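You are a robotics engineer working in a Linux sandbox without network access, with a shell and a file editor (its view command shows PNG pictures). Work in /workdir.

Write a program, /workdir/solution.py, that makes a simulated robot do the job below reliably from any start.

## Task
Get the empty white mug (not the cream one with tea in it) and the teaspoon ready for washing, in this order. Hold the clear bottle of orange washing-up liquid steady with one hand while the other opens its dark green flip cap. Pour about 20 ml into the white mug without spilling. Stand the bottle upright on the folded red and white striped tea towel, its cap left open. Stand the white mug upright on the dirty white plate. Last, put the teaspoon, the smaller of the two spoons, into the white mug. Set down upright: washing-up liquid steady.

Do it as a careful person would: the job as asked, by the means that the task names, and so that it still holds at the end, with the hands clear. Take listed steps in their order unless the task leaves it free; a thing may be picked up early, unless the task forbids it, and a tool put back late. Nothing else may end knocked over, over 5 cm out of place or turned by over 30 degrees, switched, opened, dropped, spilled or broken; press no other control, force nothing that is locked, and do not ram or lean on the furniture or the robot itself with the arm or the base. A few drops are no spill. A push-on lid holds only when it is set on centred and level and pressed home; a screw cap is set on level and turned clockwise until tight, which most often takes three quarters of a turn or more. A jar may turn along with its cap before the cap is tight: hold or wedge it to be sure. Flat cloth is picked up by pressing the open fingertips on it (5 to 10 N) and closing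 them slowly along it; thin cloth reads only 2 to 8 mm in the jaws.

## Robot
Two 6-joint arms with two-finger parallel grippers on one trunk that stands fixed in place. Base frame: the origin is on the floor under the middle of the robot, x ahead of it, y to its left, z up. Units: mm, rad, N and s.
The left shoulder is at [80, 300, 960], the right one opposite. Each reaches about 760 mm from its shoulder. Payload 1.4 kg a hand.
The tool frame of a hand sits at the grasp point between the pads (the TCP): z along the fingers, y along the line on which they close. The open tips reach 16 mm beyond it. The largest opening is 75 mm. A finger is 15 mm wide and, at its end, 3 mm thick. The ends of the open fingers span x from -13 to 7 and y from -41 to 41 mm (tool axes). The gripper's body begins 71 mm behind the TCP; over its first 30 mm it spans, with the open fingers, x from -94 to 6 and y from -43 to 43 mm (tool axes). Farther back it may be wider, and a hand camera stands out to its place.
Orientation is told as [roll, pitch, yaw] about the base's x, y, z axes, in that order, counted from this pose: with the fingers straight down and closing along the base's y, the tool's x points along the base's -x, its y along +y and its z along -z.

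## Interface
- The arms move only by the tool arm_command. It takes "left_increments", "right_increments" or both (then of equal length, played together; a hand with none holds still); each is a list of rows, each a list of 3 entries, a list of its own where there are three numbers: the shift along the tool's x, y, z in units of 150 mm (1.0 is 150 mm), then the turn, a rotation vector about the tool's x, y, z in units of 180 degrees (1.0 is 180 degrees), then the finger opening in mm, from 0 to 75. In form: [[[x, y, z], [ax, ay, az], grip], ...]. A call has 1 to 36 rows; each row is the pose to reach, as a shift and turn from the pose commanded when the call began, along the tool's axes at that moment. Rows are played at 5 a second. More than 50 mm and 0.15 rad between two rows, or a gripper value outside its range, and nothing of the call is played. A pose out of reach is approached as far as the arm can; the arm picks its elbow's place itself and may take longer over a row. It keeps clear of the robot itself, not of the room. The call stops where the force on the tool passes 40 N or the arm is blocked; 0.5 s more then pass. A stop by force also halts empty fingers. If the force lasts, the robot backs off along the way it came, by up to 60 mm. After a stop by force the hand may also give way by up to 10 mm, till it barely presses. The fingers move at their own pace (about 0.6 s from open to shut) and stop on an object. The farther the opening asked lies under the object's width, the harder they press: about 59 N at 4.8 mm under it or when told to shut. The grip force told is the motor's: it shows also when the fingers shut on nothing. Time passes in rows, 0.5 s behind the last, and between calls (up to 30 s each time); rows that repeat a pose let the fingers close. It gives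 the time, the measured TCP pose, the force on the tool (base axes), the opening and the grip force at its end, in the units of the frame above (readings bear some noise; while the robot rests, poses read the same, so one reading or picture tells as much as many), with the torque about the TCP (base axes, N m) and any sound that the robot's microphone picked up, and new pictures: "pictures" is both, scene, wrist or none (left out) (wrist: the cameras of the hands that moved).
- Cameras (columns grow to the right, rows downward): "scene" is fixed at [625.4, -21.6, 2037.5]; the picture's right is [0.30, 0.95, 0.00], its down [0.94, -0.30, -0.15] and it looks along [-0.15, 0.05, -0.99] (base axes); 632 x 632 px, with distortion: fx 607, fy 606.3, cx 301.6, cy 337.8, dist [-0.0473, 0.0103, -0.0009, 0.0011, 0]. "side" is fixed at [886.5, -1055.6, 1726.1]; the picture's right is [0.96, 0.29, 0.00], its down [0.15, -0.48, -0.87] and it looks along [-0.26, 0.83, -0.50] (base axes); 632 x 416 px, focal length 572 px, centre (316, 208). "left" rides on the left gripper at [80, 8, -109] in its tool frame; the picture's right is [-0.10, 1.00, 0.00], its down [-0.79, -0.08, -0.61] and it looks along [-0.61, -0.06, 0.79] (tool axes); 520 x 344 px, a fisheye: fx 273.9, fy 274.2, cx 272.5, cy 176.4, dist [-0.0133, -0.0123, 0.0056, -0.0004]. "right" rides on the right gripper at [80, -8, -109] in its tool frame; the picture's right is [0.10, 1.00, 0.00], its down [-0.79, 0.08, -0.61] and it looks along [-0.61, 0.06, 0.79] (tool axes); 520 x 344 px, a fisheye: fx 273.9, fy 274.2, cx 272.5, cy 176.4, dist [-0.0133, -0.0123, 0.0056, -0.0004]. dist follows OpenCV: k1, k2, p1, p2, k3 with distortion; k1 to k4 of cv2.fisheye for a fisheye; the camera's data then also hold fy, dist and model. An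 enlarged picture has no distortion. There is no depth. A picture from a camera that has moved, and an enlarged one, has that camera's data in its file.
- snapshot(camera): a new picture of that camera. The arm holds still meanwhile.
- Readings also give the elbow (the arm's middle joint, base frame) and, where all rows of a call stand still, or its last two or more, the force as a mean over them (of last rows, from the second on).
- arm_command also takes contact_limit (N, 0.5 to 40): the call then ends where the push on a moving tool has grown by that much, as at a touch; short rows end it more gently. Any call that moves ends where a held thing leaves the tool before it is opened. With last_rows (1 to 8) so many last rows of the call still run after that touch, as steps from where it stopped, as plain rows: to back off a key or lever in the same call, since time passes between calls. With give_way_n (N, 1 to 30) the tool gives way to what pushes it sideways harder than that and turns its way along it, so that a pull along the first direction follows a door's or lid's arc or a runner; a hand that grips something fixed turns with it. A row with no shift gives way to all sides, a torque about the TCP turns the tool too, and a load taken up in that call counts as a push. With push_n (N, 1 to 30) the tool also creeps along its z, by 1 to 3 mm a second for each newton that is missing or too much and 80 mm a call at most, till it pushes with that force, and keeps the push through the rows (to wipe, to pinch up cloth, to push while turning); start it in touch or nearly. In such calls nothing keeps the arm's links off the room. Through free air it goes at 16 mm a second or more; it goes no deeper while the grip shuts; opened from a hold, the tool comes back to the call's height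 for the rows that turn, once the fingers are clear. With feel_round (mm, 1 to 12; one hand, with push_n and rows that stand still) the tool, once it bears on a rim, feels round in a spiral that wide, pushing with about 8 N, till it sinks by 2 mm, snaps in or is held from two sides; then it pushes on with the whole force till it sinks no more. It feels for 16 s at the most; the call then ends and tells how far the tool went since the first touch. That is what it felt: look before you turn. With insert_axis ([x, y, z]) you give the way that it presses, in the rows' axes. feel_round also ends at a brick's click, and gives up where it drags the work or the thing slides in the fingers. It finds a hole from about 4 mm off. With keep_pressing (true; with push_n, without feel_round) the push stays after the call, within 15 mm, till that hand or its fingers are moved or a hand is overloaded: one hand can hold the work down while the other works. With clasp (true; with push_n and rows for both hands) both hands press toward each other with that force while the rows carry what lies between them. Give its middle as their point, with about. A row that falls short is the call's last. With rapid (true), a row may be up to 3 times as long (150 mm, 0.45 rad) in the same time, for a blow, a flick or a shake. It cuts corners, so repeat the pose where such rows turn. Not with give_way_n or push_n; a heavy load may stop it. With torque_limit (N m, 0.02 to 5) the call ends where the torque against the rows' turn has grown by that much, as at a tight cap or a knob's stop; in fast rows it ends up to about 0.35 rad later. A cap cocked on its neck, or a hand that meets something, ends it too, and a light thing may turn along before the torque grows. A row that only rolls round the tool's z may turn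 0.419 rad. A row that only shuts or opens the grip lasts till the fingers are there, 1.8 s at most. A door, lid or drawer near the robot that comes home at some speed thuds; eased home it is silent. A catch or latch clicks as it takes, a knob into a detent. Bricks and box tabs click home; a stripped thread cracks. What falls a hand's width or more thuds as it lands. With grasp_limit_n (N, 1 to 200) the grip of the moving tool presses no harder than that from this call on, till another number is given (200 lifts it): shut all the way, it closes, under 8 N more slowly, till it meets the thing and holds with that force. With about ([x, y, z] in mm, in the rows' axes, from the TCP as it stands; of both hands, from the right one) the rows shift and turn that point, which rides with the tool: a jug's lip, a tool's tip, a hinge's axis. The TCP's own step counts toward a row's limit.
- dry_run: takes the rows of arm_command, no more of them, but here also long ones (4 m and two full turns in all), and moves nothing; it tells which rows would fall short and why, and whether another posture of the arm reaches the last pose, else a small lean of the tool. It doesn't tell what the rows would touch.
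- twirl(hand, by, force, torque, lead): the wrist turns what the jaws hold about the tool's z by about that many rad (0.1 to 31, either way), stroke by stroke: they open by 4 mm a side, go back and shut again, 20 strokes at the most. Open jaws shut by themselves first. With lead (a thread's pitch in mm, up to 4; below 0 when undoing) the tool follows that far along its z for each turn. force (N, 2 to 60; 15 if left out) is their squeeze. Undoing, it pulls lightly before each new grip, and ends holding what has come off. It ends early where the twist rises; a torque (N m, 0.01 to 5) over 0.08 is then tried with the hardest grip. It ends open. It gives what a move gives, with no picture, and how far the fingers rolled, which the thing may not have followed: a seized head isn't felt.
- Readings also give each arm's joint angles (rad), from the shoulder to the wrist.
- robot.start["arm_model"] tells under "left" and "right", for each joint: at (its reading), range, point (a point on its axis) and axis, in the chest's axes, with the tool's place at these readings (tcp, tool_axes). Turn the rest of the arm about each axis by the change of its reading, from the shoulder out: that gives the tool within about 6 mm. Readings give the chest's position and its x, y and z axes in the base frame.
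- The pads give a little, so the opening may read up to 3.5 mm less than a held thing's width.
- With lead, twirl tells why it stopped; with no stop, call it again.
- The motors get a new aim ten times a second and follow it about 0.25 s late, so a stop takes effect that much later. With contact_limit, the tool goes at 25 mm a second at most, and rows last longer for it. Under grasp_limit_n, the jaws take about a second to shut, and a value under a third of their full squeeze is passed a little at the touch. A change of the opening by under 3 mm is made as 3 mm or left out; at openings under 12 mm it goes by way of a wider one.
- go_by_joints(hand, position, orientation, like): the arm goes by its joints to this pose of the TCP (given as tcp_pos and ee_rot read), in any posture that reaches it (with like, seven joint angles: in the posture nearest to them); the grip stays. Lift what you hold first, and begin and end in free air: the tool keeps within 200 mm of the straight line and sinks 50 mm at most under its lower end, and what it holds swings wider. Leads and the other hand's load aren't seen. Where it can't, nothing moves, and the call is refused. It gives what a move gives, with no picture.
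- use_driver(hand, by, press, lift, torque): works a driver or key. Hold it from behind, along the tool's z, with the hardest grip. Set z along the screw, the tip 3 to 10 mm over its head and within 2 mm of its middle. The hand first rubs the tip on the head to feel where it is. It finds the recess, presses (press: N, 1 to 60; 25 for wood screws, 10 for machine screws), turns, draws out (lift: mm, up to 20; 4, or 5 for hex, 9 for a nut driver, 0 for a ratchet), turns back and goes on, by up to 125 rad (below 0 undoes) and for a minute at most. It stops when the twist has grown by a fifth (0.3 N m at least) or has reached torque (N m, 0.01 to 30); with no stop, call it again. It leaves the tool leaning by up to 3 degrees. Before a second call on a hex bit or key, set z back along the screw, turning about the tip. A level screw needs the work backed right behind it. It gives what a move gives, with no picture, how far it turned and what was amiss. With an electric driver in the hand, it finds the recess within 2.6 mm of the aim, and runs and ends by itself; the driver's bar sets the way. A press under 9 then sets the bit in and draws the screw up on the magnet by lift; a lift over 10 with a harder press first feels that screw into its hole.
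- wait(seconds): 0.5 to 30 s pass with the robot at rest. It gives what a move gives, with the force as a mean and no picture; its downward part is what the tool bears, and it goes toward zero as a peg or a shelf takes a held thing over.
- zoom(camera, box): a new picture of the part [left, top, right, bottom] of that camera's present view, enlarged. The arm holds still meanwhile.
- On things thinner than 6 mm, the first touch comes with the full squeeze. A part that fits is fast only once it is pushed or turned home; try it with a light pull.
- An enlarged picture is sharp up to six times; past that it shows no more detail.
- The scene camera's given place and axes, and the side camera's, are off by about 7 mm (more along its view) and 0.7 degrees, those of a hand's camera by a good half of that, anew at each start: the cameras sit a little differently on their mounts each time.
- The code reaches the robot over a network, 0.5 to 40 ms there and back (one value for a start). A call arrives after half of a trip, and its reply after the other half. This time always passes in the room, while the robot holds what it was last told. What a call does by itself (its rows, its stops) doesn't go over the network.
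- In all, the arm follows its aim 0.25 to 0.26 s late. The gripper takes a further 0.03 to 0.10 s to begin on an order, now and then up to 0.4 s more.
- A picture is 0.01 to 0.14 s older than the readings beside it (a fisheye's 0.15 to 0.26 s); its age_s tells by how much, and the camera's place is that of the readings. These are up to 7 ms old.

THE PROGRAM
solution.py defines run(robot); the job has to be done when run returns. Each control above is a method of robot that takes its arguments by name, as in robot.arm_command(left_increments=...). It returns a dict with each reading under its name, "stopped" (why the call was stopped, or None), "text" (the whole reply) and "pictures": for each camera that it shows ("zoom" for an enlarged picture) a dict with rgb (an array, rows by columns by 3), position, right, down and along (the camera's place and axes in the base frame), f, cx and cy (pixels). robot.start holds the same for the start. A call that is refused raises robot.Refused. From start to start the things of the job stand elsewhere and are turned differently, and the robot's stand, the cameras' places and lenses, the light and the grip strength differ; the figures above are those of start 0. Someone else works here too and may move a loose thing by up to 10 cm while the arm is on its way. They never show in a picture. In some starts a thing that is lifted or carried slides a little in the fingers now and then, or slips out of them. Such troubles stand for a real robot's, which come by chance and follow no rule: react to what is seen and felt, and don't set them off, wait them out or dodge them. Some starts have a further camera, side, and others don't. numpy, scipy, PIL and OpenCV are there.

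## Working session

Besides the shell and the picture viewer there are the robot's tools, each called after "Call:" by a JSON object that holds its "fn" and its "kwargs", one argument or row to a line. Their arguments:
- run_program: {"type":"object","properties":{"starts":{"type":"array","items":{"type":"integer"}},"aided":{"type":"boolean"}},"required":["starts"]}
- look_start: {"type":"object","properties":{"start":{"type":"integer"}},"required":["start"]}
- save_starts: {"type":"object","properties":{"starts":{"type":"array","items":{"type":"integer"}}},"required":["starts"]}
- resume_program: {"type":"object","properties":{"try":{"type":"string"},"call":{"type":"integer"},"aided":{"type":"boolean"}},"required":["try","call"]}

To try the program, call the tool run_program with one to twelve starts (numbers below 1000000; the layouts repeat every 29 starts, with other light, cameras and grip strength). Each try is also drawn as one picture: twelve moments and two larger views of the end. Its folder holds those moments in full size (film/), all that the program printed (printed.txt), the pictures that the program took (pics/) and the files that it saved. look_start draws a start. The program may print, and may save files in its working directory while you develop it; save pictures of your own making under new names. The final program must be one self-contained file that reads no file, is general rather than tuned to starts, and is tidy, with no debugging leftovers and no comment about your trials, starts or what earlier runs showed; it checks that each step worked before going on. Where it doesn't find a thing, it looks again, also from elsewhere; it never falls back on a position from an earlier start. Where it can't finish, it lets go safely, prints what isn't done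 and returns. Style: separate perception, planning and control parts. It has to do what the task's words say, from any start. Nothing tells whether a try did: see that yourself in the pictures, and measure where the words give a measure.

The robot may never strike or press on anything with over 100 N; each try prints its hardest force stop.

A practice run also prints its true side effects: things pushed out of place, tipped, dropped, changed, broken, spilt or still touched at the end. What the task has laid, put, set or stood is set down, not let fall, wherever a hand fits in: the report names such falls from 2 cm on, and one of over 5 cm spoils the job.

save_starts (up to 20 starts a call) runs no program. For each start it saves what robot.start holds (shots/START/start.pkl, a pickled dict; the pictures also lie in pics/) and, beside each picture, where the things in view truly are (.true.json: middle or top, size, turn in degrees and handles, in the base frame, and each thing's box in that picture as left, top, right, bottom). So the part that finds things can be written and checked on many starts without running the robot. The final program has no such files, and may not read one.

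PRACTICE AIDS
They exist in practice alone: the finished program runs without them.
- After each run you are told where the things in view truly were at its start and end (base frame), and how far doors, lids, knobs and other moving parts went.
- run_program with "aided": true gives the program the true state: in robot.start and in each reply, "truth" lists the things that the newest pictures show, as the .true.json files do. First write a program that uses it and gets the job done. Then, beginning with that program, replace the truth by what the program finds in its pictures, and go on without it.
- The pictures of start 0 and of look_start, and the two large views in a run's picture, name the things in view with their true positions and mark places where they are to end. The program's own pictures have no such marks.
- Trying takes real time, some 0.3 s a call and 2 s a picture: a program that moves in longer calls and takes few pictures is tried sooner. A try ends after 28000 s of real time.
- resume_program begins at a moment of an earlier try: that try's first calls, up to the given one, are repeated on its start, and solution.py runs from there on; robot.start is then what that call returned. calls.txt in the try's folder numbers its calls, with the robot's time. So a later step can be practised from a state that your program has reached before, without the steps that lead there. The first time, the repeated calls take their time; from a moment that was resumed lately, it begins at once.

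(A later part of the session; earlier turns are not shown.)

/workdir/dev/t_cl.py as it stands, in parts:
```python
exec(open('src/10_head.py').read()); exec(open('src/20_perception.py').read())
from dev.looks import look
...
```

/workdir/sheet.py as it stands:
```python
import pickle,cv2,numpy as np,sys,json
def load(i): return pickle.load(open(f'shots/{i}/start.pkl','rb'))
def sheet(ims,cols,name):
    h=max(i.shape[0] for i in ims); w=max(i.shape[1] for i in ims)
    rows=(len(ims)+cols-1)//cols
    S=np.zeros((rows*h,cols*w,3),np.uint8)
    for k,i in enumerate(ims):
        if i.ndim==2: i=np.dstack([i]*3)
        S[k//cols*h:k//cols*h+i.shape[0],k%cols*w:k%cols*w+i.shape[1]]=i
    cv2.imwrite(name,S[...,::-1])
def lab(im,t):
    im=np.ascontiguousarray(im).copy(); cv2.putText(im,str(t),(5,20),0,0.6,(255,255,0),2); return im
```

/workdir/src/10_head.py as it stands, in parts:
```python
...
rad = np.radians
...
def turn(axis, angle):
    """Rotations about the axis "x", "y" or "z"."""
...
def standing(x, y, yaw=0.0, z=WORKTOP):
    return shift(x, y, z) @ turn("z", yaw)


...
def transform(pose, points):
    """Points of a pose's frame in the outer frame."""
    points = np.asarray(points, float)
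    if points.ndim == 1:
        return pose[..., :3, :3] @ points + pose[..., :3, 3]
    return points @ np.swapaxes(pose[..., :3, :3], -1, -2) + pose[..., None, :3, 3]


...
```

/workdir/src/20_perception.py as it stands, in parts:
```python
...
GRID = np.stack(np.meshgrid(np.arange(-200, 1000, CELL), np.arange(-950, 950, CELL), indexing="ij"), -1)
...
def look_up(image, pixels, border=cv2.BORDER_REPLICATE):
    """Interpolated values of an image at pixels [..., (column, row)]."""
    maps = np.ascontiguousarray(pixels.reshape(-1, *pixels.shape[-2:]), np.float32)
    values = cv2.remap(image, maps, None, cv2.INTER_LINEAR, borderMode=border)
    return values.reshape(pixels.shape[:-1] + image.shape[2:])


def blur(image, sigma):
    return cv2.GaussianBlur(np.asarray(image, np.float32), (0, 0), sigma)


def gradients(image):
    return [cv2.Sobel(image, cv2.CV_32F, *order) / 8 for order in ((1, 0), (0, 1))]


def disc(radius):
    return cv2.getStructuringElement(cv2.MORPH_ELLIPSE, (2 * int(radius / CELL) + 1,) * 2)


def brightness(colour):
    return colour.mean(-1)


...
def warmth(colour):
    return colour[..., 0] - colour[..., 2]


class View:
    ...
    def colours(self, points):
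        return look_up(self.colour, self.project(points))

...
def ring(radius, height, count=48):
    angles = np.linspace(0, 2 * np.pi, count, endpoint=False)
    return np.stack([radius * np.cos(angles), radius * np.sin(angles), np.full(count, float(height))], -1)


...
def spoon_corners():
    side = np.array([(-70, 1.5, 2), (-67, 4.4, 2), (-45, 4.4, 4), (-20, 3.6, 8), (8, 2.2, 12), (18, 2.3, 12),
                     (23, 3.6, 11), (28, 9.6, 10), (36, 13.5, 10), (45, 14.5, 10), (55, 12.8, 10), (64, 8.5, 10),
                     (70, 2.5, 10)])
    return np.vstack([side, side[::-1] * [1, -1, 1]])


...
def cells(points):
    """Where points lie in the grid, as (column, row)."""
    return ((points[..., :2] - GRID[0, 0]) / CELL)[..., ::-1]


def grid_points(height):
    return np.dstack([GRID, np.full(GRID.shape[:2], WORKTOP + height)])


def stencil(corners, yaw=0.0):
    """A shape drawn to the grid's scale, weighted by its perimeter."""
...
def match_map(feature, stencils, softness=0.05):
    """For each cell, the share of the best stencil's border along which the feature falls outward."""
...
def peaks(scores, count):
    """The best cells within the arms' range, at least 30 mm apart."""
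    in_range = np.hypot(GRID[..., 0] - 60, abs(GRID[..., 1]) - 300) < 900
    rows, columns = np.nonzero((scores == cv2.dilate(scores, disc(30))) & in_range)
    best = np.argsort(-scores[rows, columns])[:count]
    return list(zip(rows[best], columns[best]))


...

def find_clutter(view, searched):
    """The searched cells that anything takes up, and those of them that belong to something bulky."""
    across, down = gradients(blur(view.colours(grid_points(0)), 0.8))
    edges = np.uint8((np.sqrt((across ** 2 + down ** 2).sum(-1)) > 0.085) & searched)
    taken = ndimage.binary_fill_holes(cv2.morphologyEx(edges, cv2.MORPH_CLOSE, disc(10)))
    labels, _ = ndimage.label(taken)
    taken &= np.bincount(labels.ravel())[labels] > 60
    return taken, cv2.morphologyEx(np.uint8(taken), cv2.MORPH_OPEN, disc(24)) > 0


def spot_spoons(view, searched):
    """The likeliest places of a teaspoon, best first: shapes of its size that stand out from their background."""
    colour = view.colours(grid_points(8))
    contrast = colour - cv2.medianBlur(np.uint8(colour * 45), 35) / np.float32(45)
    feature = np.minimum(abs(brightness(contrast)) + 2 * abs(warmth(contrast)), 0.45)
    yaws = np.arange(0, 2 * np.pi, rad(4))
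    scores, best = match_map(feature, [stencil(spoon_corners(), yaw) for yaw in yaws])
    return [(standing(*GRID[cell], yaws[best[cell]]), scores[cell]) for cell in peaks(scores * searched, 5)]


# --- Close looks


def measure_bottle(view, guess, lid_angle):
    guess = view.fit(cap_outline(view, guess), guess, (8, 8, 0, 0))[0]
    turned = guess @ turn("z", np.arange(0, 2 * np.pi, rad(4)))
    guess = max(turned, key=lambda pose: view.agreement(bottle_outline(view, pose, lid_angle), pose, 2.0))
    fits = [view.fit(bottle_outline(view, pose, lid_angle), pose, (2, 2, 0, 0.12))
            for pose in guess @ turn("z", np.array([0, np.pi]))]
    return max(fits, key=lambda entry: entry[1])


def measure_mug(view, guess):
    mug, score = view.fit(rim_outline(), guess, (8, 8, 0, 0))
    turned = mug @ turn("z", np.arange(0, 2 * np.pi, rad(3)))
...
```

View /workdir/view/a.png

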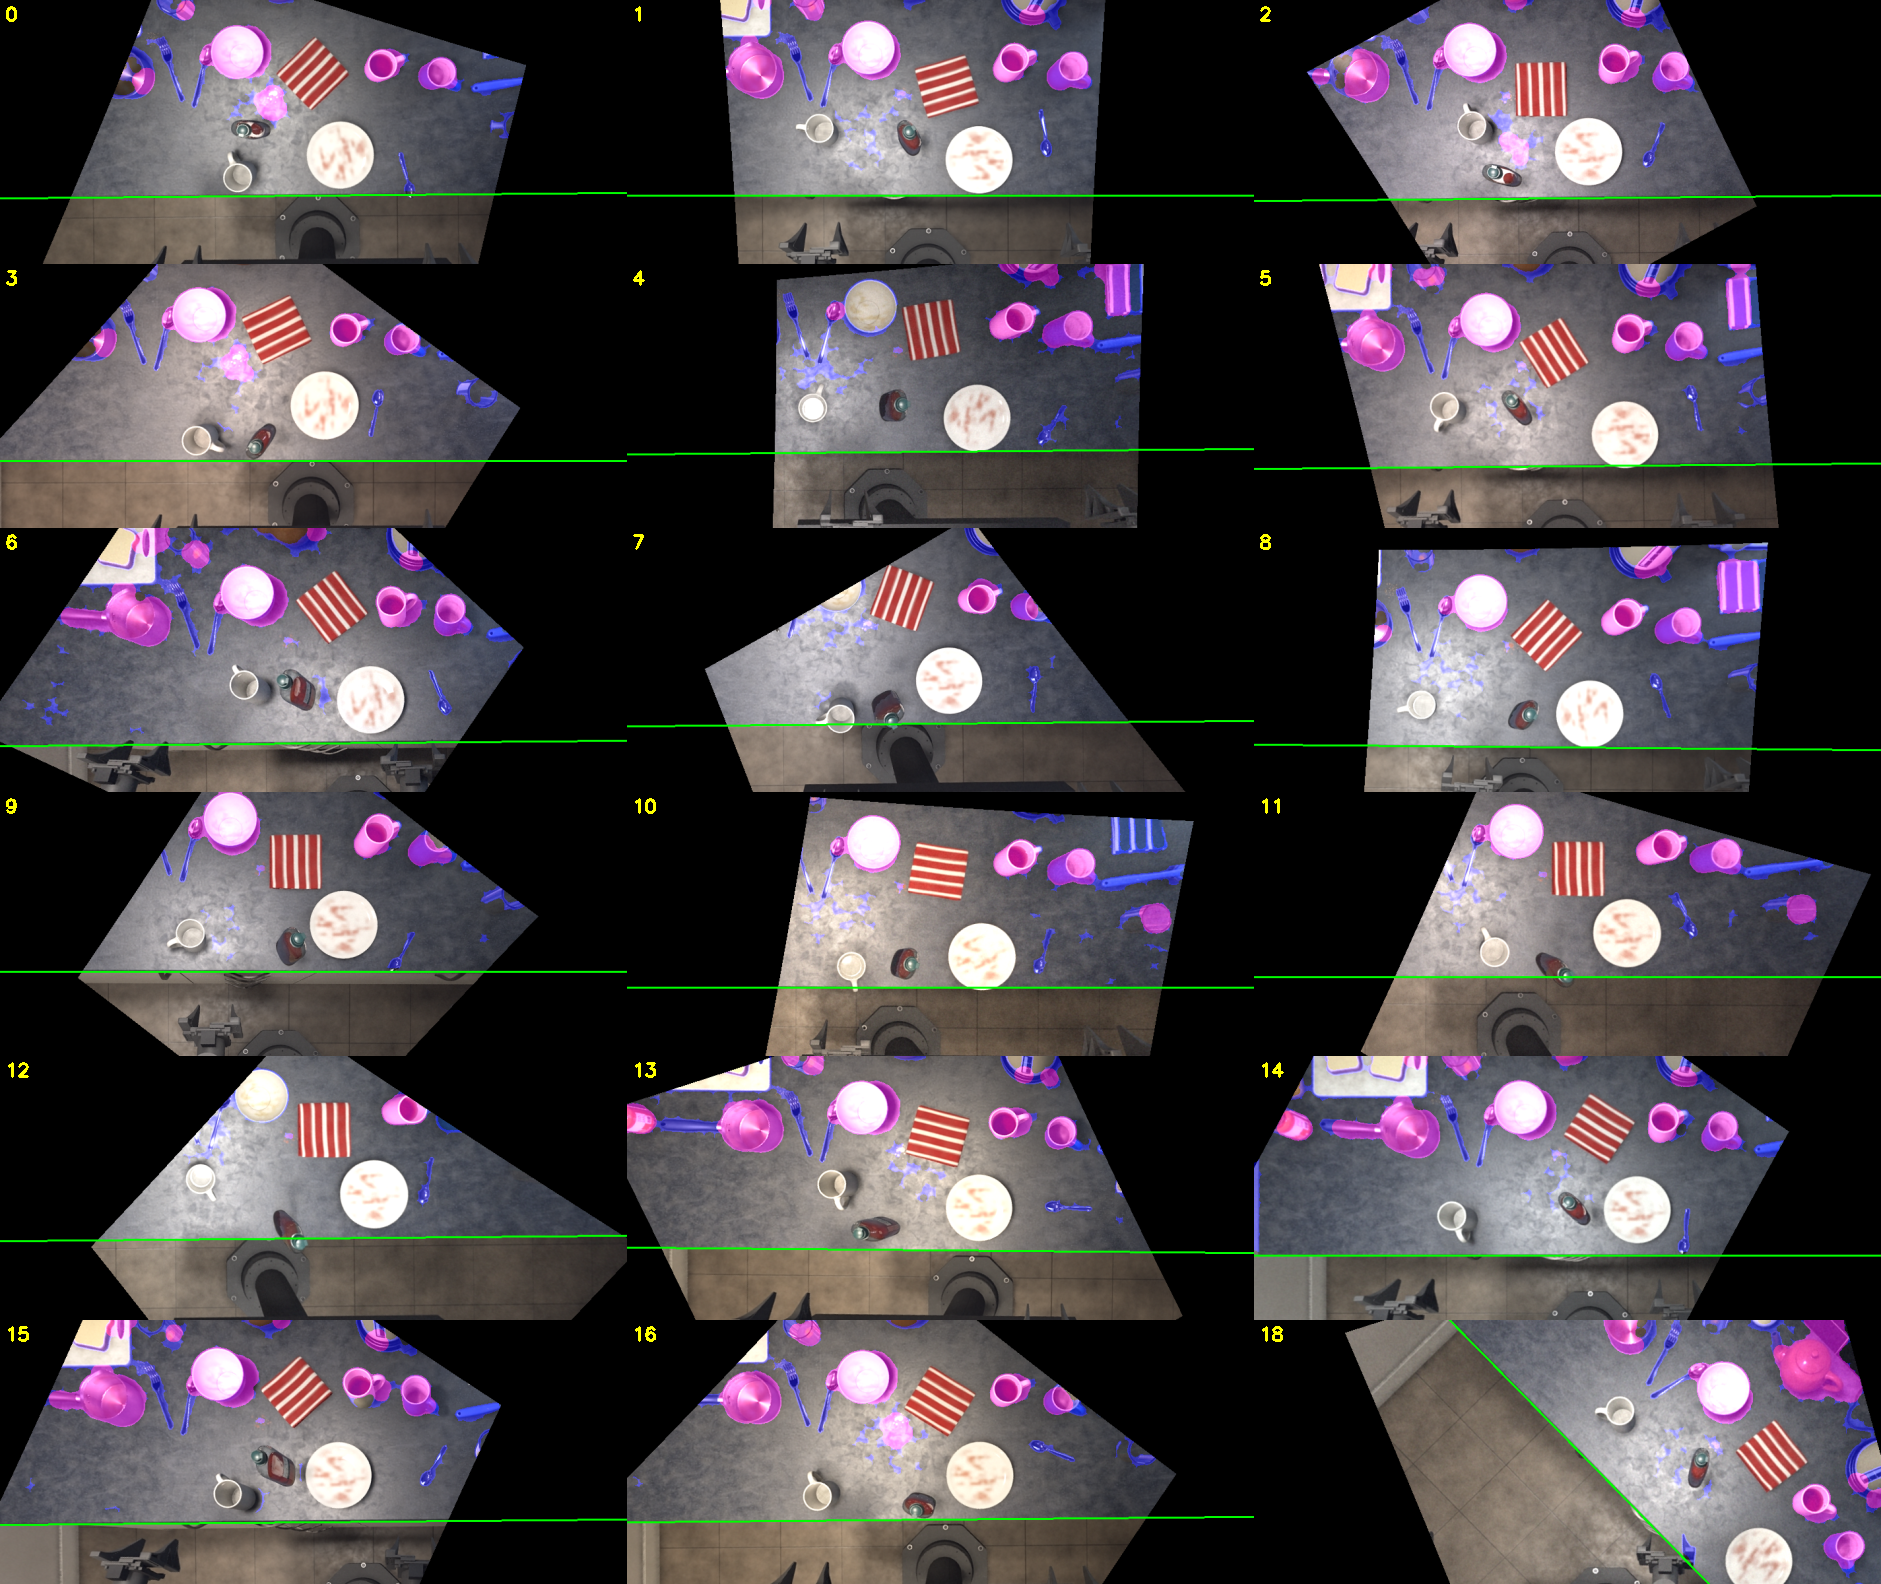

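```bash
cd /workdir; python3 - <<'E'
s=open('src/20_perception.py').read()
a=s.index("def find_clutter"); b=s.index("# --- Close looks")
s=s[:a]+'''def find_clutter(view, searched):
    """The searched cells that anything takes up, and those of them that belong to something bulky."""
    across, down = gradients(blur(view.colours(grid_points(0)), 0.8))
    steepness = np.sqrt((across ** 2 + down ** 2).sum(-1))
    grain = cv2.medianBlur(np.uint8(steepness.clip(0, 0.04) * 5000), 45) / 5000
    edges = np.uint8((steepness > np.maximum(3.6 * grain, 0.06)) & searched)
    labels, _ = ndimage.label(cv2.dilate(edges, disc(4)))
    edges &= np.bincount(labels.ravel(), (edges * steepness).ravel())[labels] > 12
    rays = [cv2.line(np.zeros((101, 101), np.float32), (50, 50), np.int32(50 + tip[:2]), 1.0, 2)
            for tip in ring(48, 0, 16)]
    enclosed = sum(cv2.filter2D(np.float32(edges), -1, ray) > 0.5 for ray in rays) >= 13
    taken = cv2.morphologyEx(edges | np.uint8(enclosed & searched), cv2.MORPH_CLOSE, disc(8))
    return taken > 0, cv2.morphologyEx(taken, cv2.MORPH_OPEN, disc(26)) > 0


def spot_spoons(view, searched):
    """The likeliest places of the teaspoon, best first. Longer cutlery runs on beyond the shape's ends."""
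    colour = view.colours(grid_points(8))
    contrast = colour - cv2.medianBlur(np.uint8(colour * 45), 35) / np.float32(45)
    feature = np.minimum(abs(brightness(contrast)) + 2 * abs(warmth(contrast)), 0.45)
    yaws = np.arange(0, 2 * np.pi, rad(4))
    scores, best = match_map(feature, [stencil(spoon_corners(), yaw) for yaw in yaws])
    beyond = np.array([(x, y, 0) for x in range(76, 100, 2) for y in range(-14, 15, 2)])
    ranked = []
    for cell in peaks(scores * searched, 6):
        spoon = standing(*GRID[cell], yaws[best[cell]])
        ends = look_up(feature * searched, cells(transform(spoon @ turn("z", np.array([0, np.pi])), beyond)))
        profiles = ends.reshape(2, 12, 15).mean(1)
        running_on = (profiles[:, 3:-3].max(1) - profiles.min(1)).max()
        ranked.append((spoon, scores[cell] - running_on))
    return sorted(ranked, key=lambda entry: -entry[1])


'''+s[b:]
open('src/20_perception.py','w').write(s)
E
sed -i 's/,np.array(\[v.fit(strokes.*for x in S\]),round/,round/' dev/t_cl.py; PYTHONPATH=$PYTHONPATH:. python3 dev/t_cl.py
```

```text
0 0 15 [ 0.49  0.31  0.29  0.25  0.01 -0.02] 5.3
1 0 14 [0.48 0.28 0.18 0.17 0.16 0.03] 4.6
2 0 9 [ 0.57  0.35  0.24  0.13  0.09 -0.06] 4.3
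3 0 13 [ 0.6   0.28  0.26  0.1  -0.03 -0.03] 5.0
4 0 38 [0.4  0.37 0.28 0.1  0.08 0.08] 5.4
5 0 17 [ 0.5   0.32  0.15  0.14  0.09 -0.04] 5.9
6 0 8 [ 0.5   0.4   0.14  0.13 -0.   -0.03] 5.6
7 0 15 [ 0.47  0.31  0.25  0.25  0.16 -0.07] 5.6
8 0 11 [0.5  0.39 0.32 0.25 0.15 0.04] 5.6
9 0 22 [0.48 0.32 0.29 0.29 0.27 0.02] 5.3
10 0 8 [0.48 0.32 0.31 0.26 0.24 0.02] 5.7
11 0 12 [0.44 0.27 0.24 0.22 0.12 0.12] 5.8
12 0 6 [ 0.46  0.25  0.25  0.14  0.07 -0.05] 5.4
13 0 7 [0.5  0.27 0.2  0.18 0.07 0.07] 5.8
14 0 8 [0.48 0.2  0.17 0.16 0.15 0.02] 5.7
15 0 10 [0.54 0.36 0.26 0.24 0.17 0.1 ] 5.5
16 0 3 [0.52 0.33 0.31 0.22 0.07 0.01] 5.6
17 0 16 [ 0.51  0.32  0.07  0.07  0.04 -0.01] 5.7
18 0 1 [ 0.54  0.32  0.28  0.27  0.01 -0.01] 5.9
19 0 28 [ 0.47  0.41  0.29  0.16  0.1  -0.01] 5.4
```

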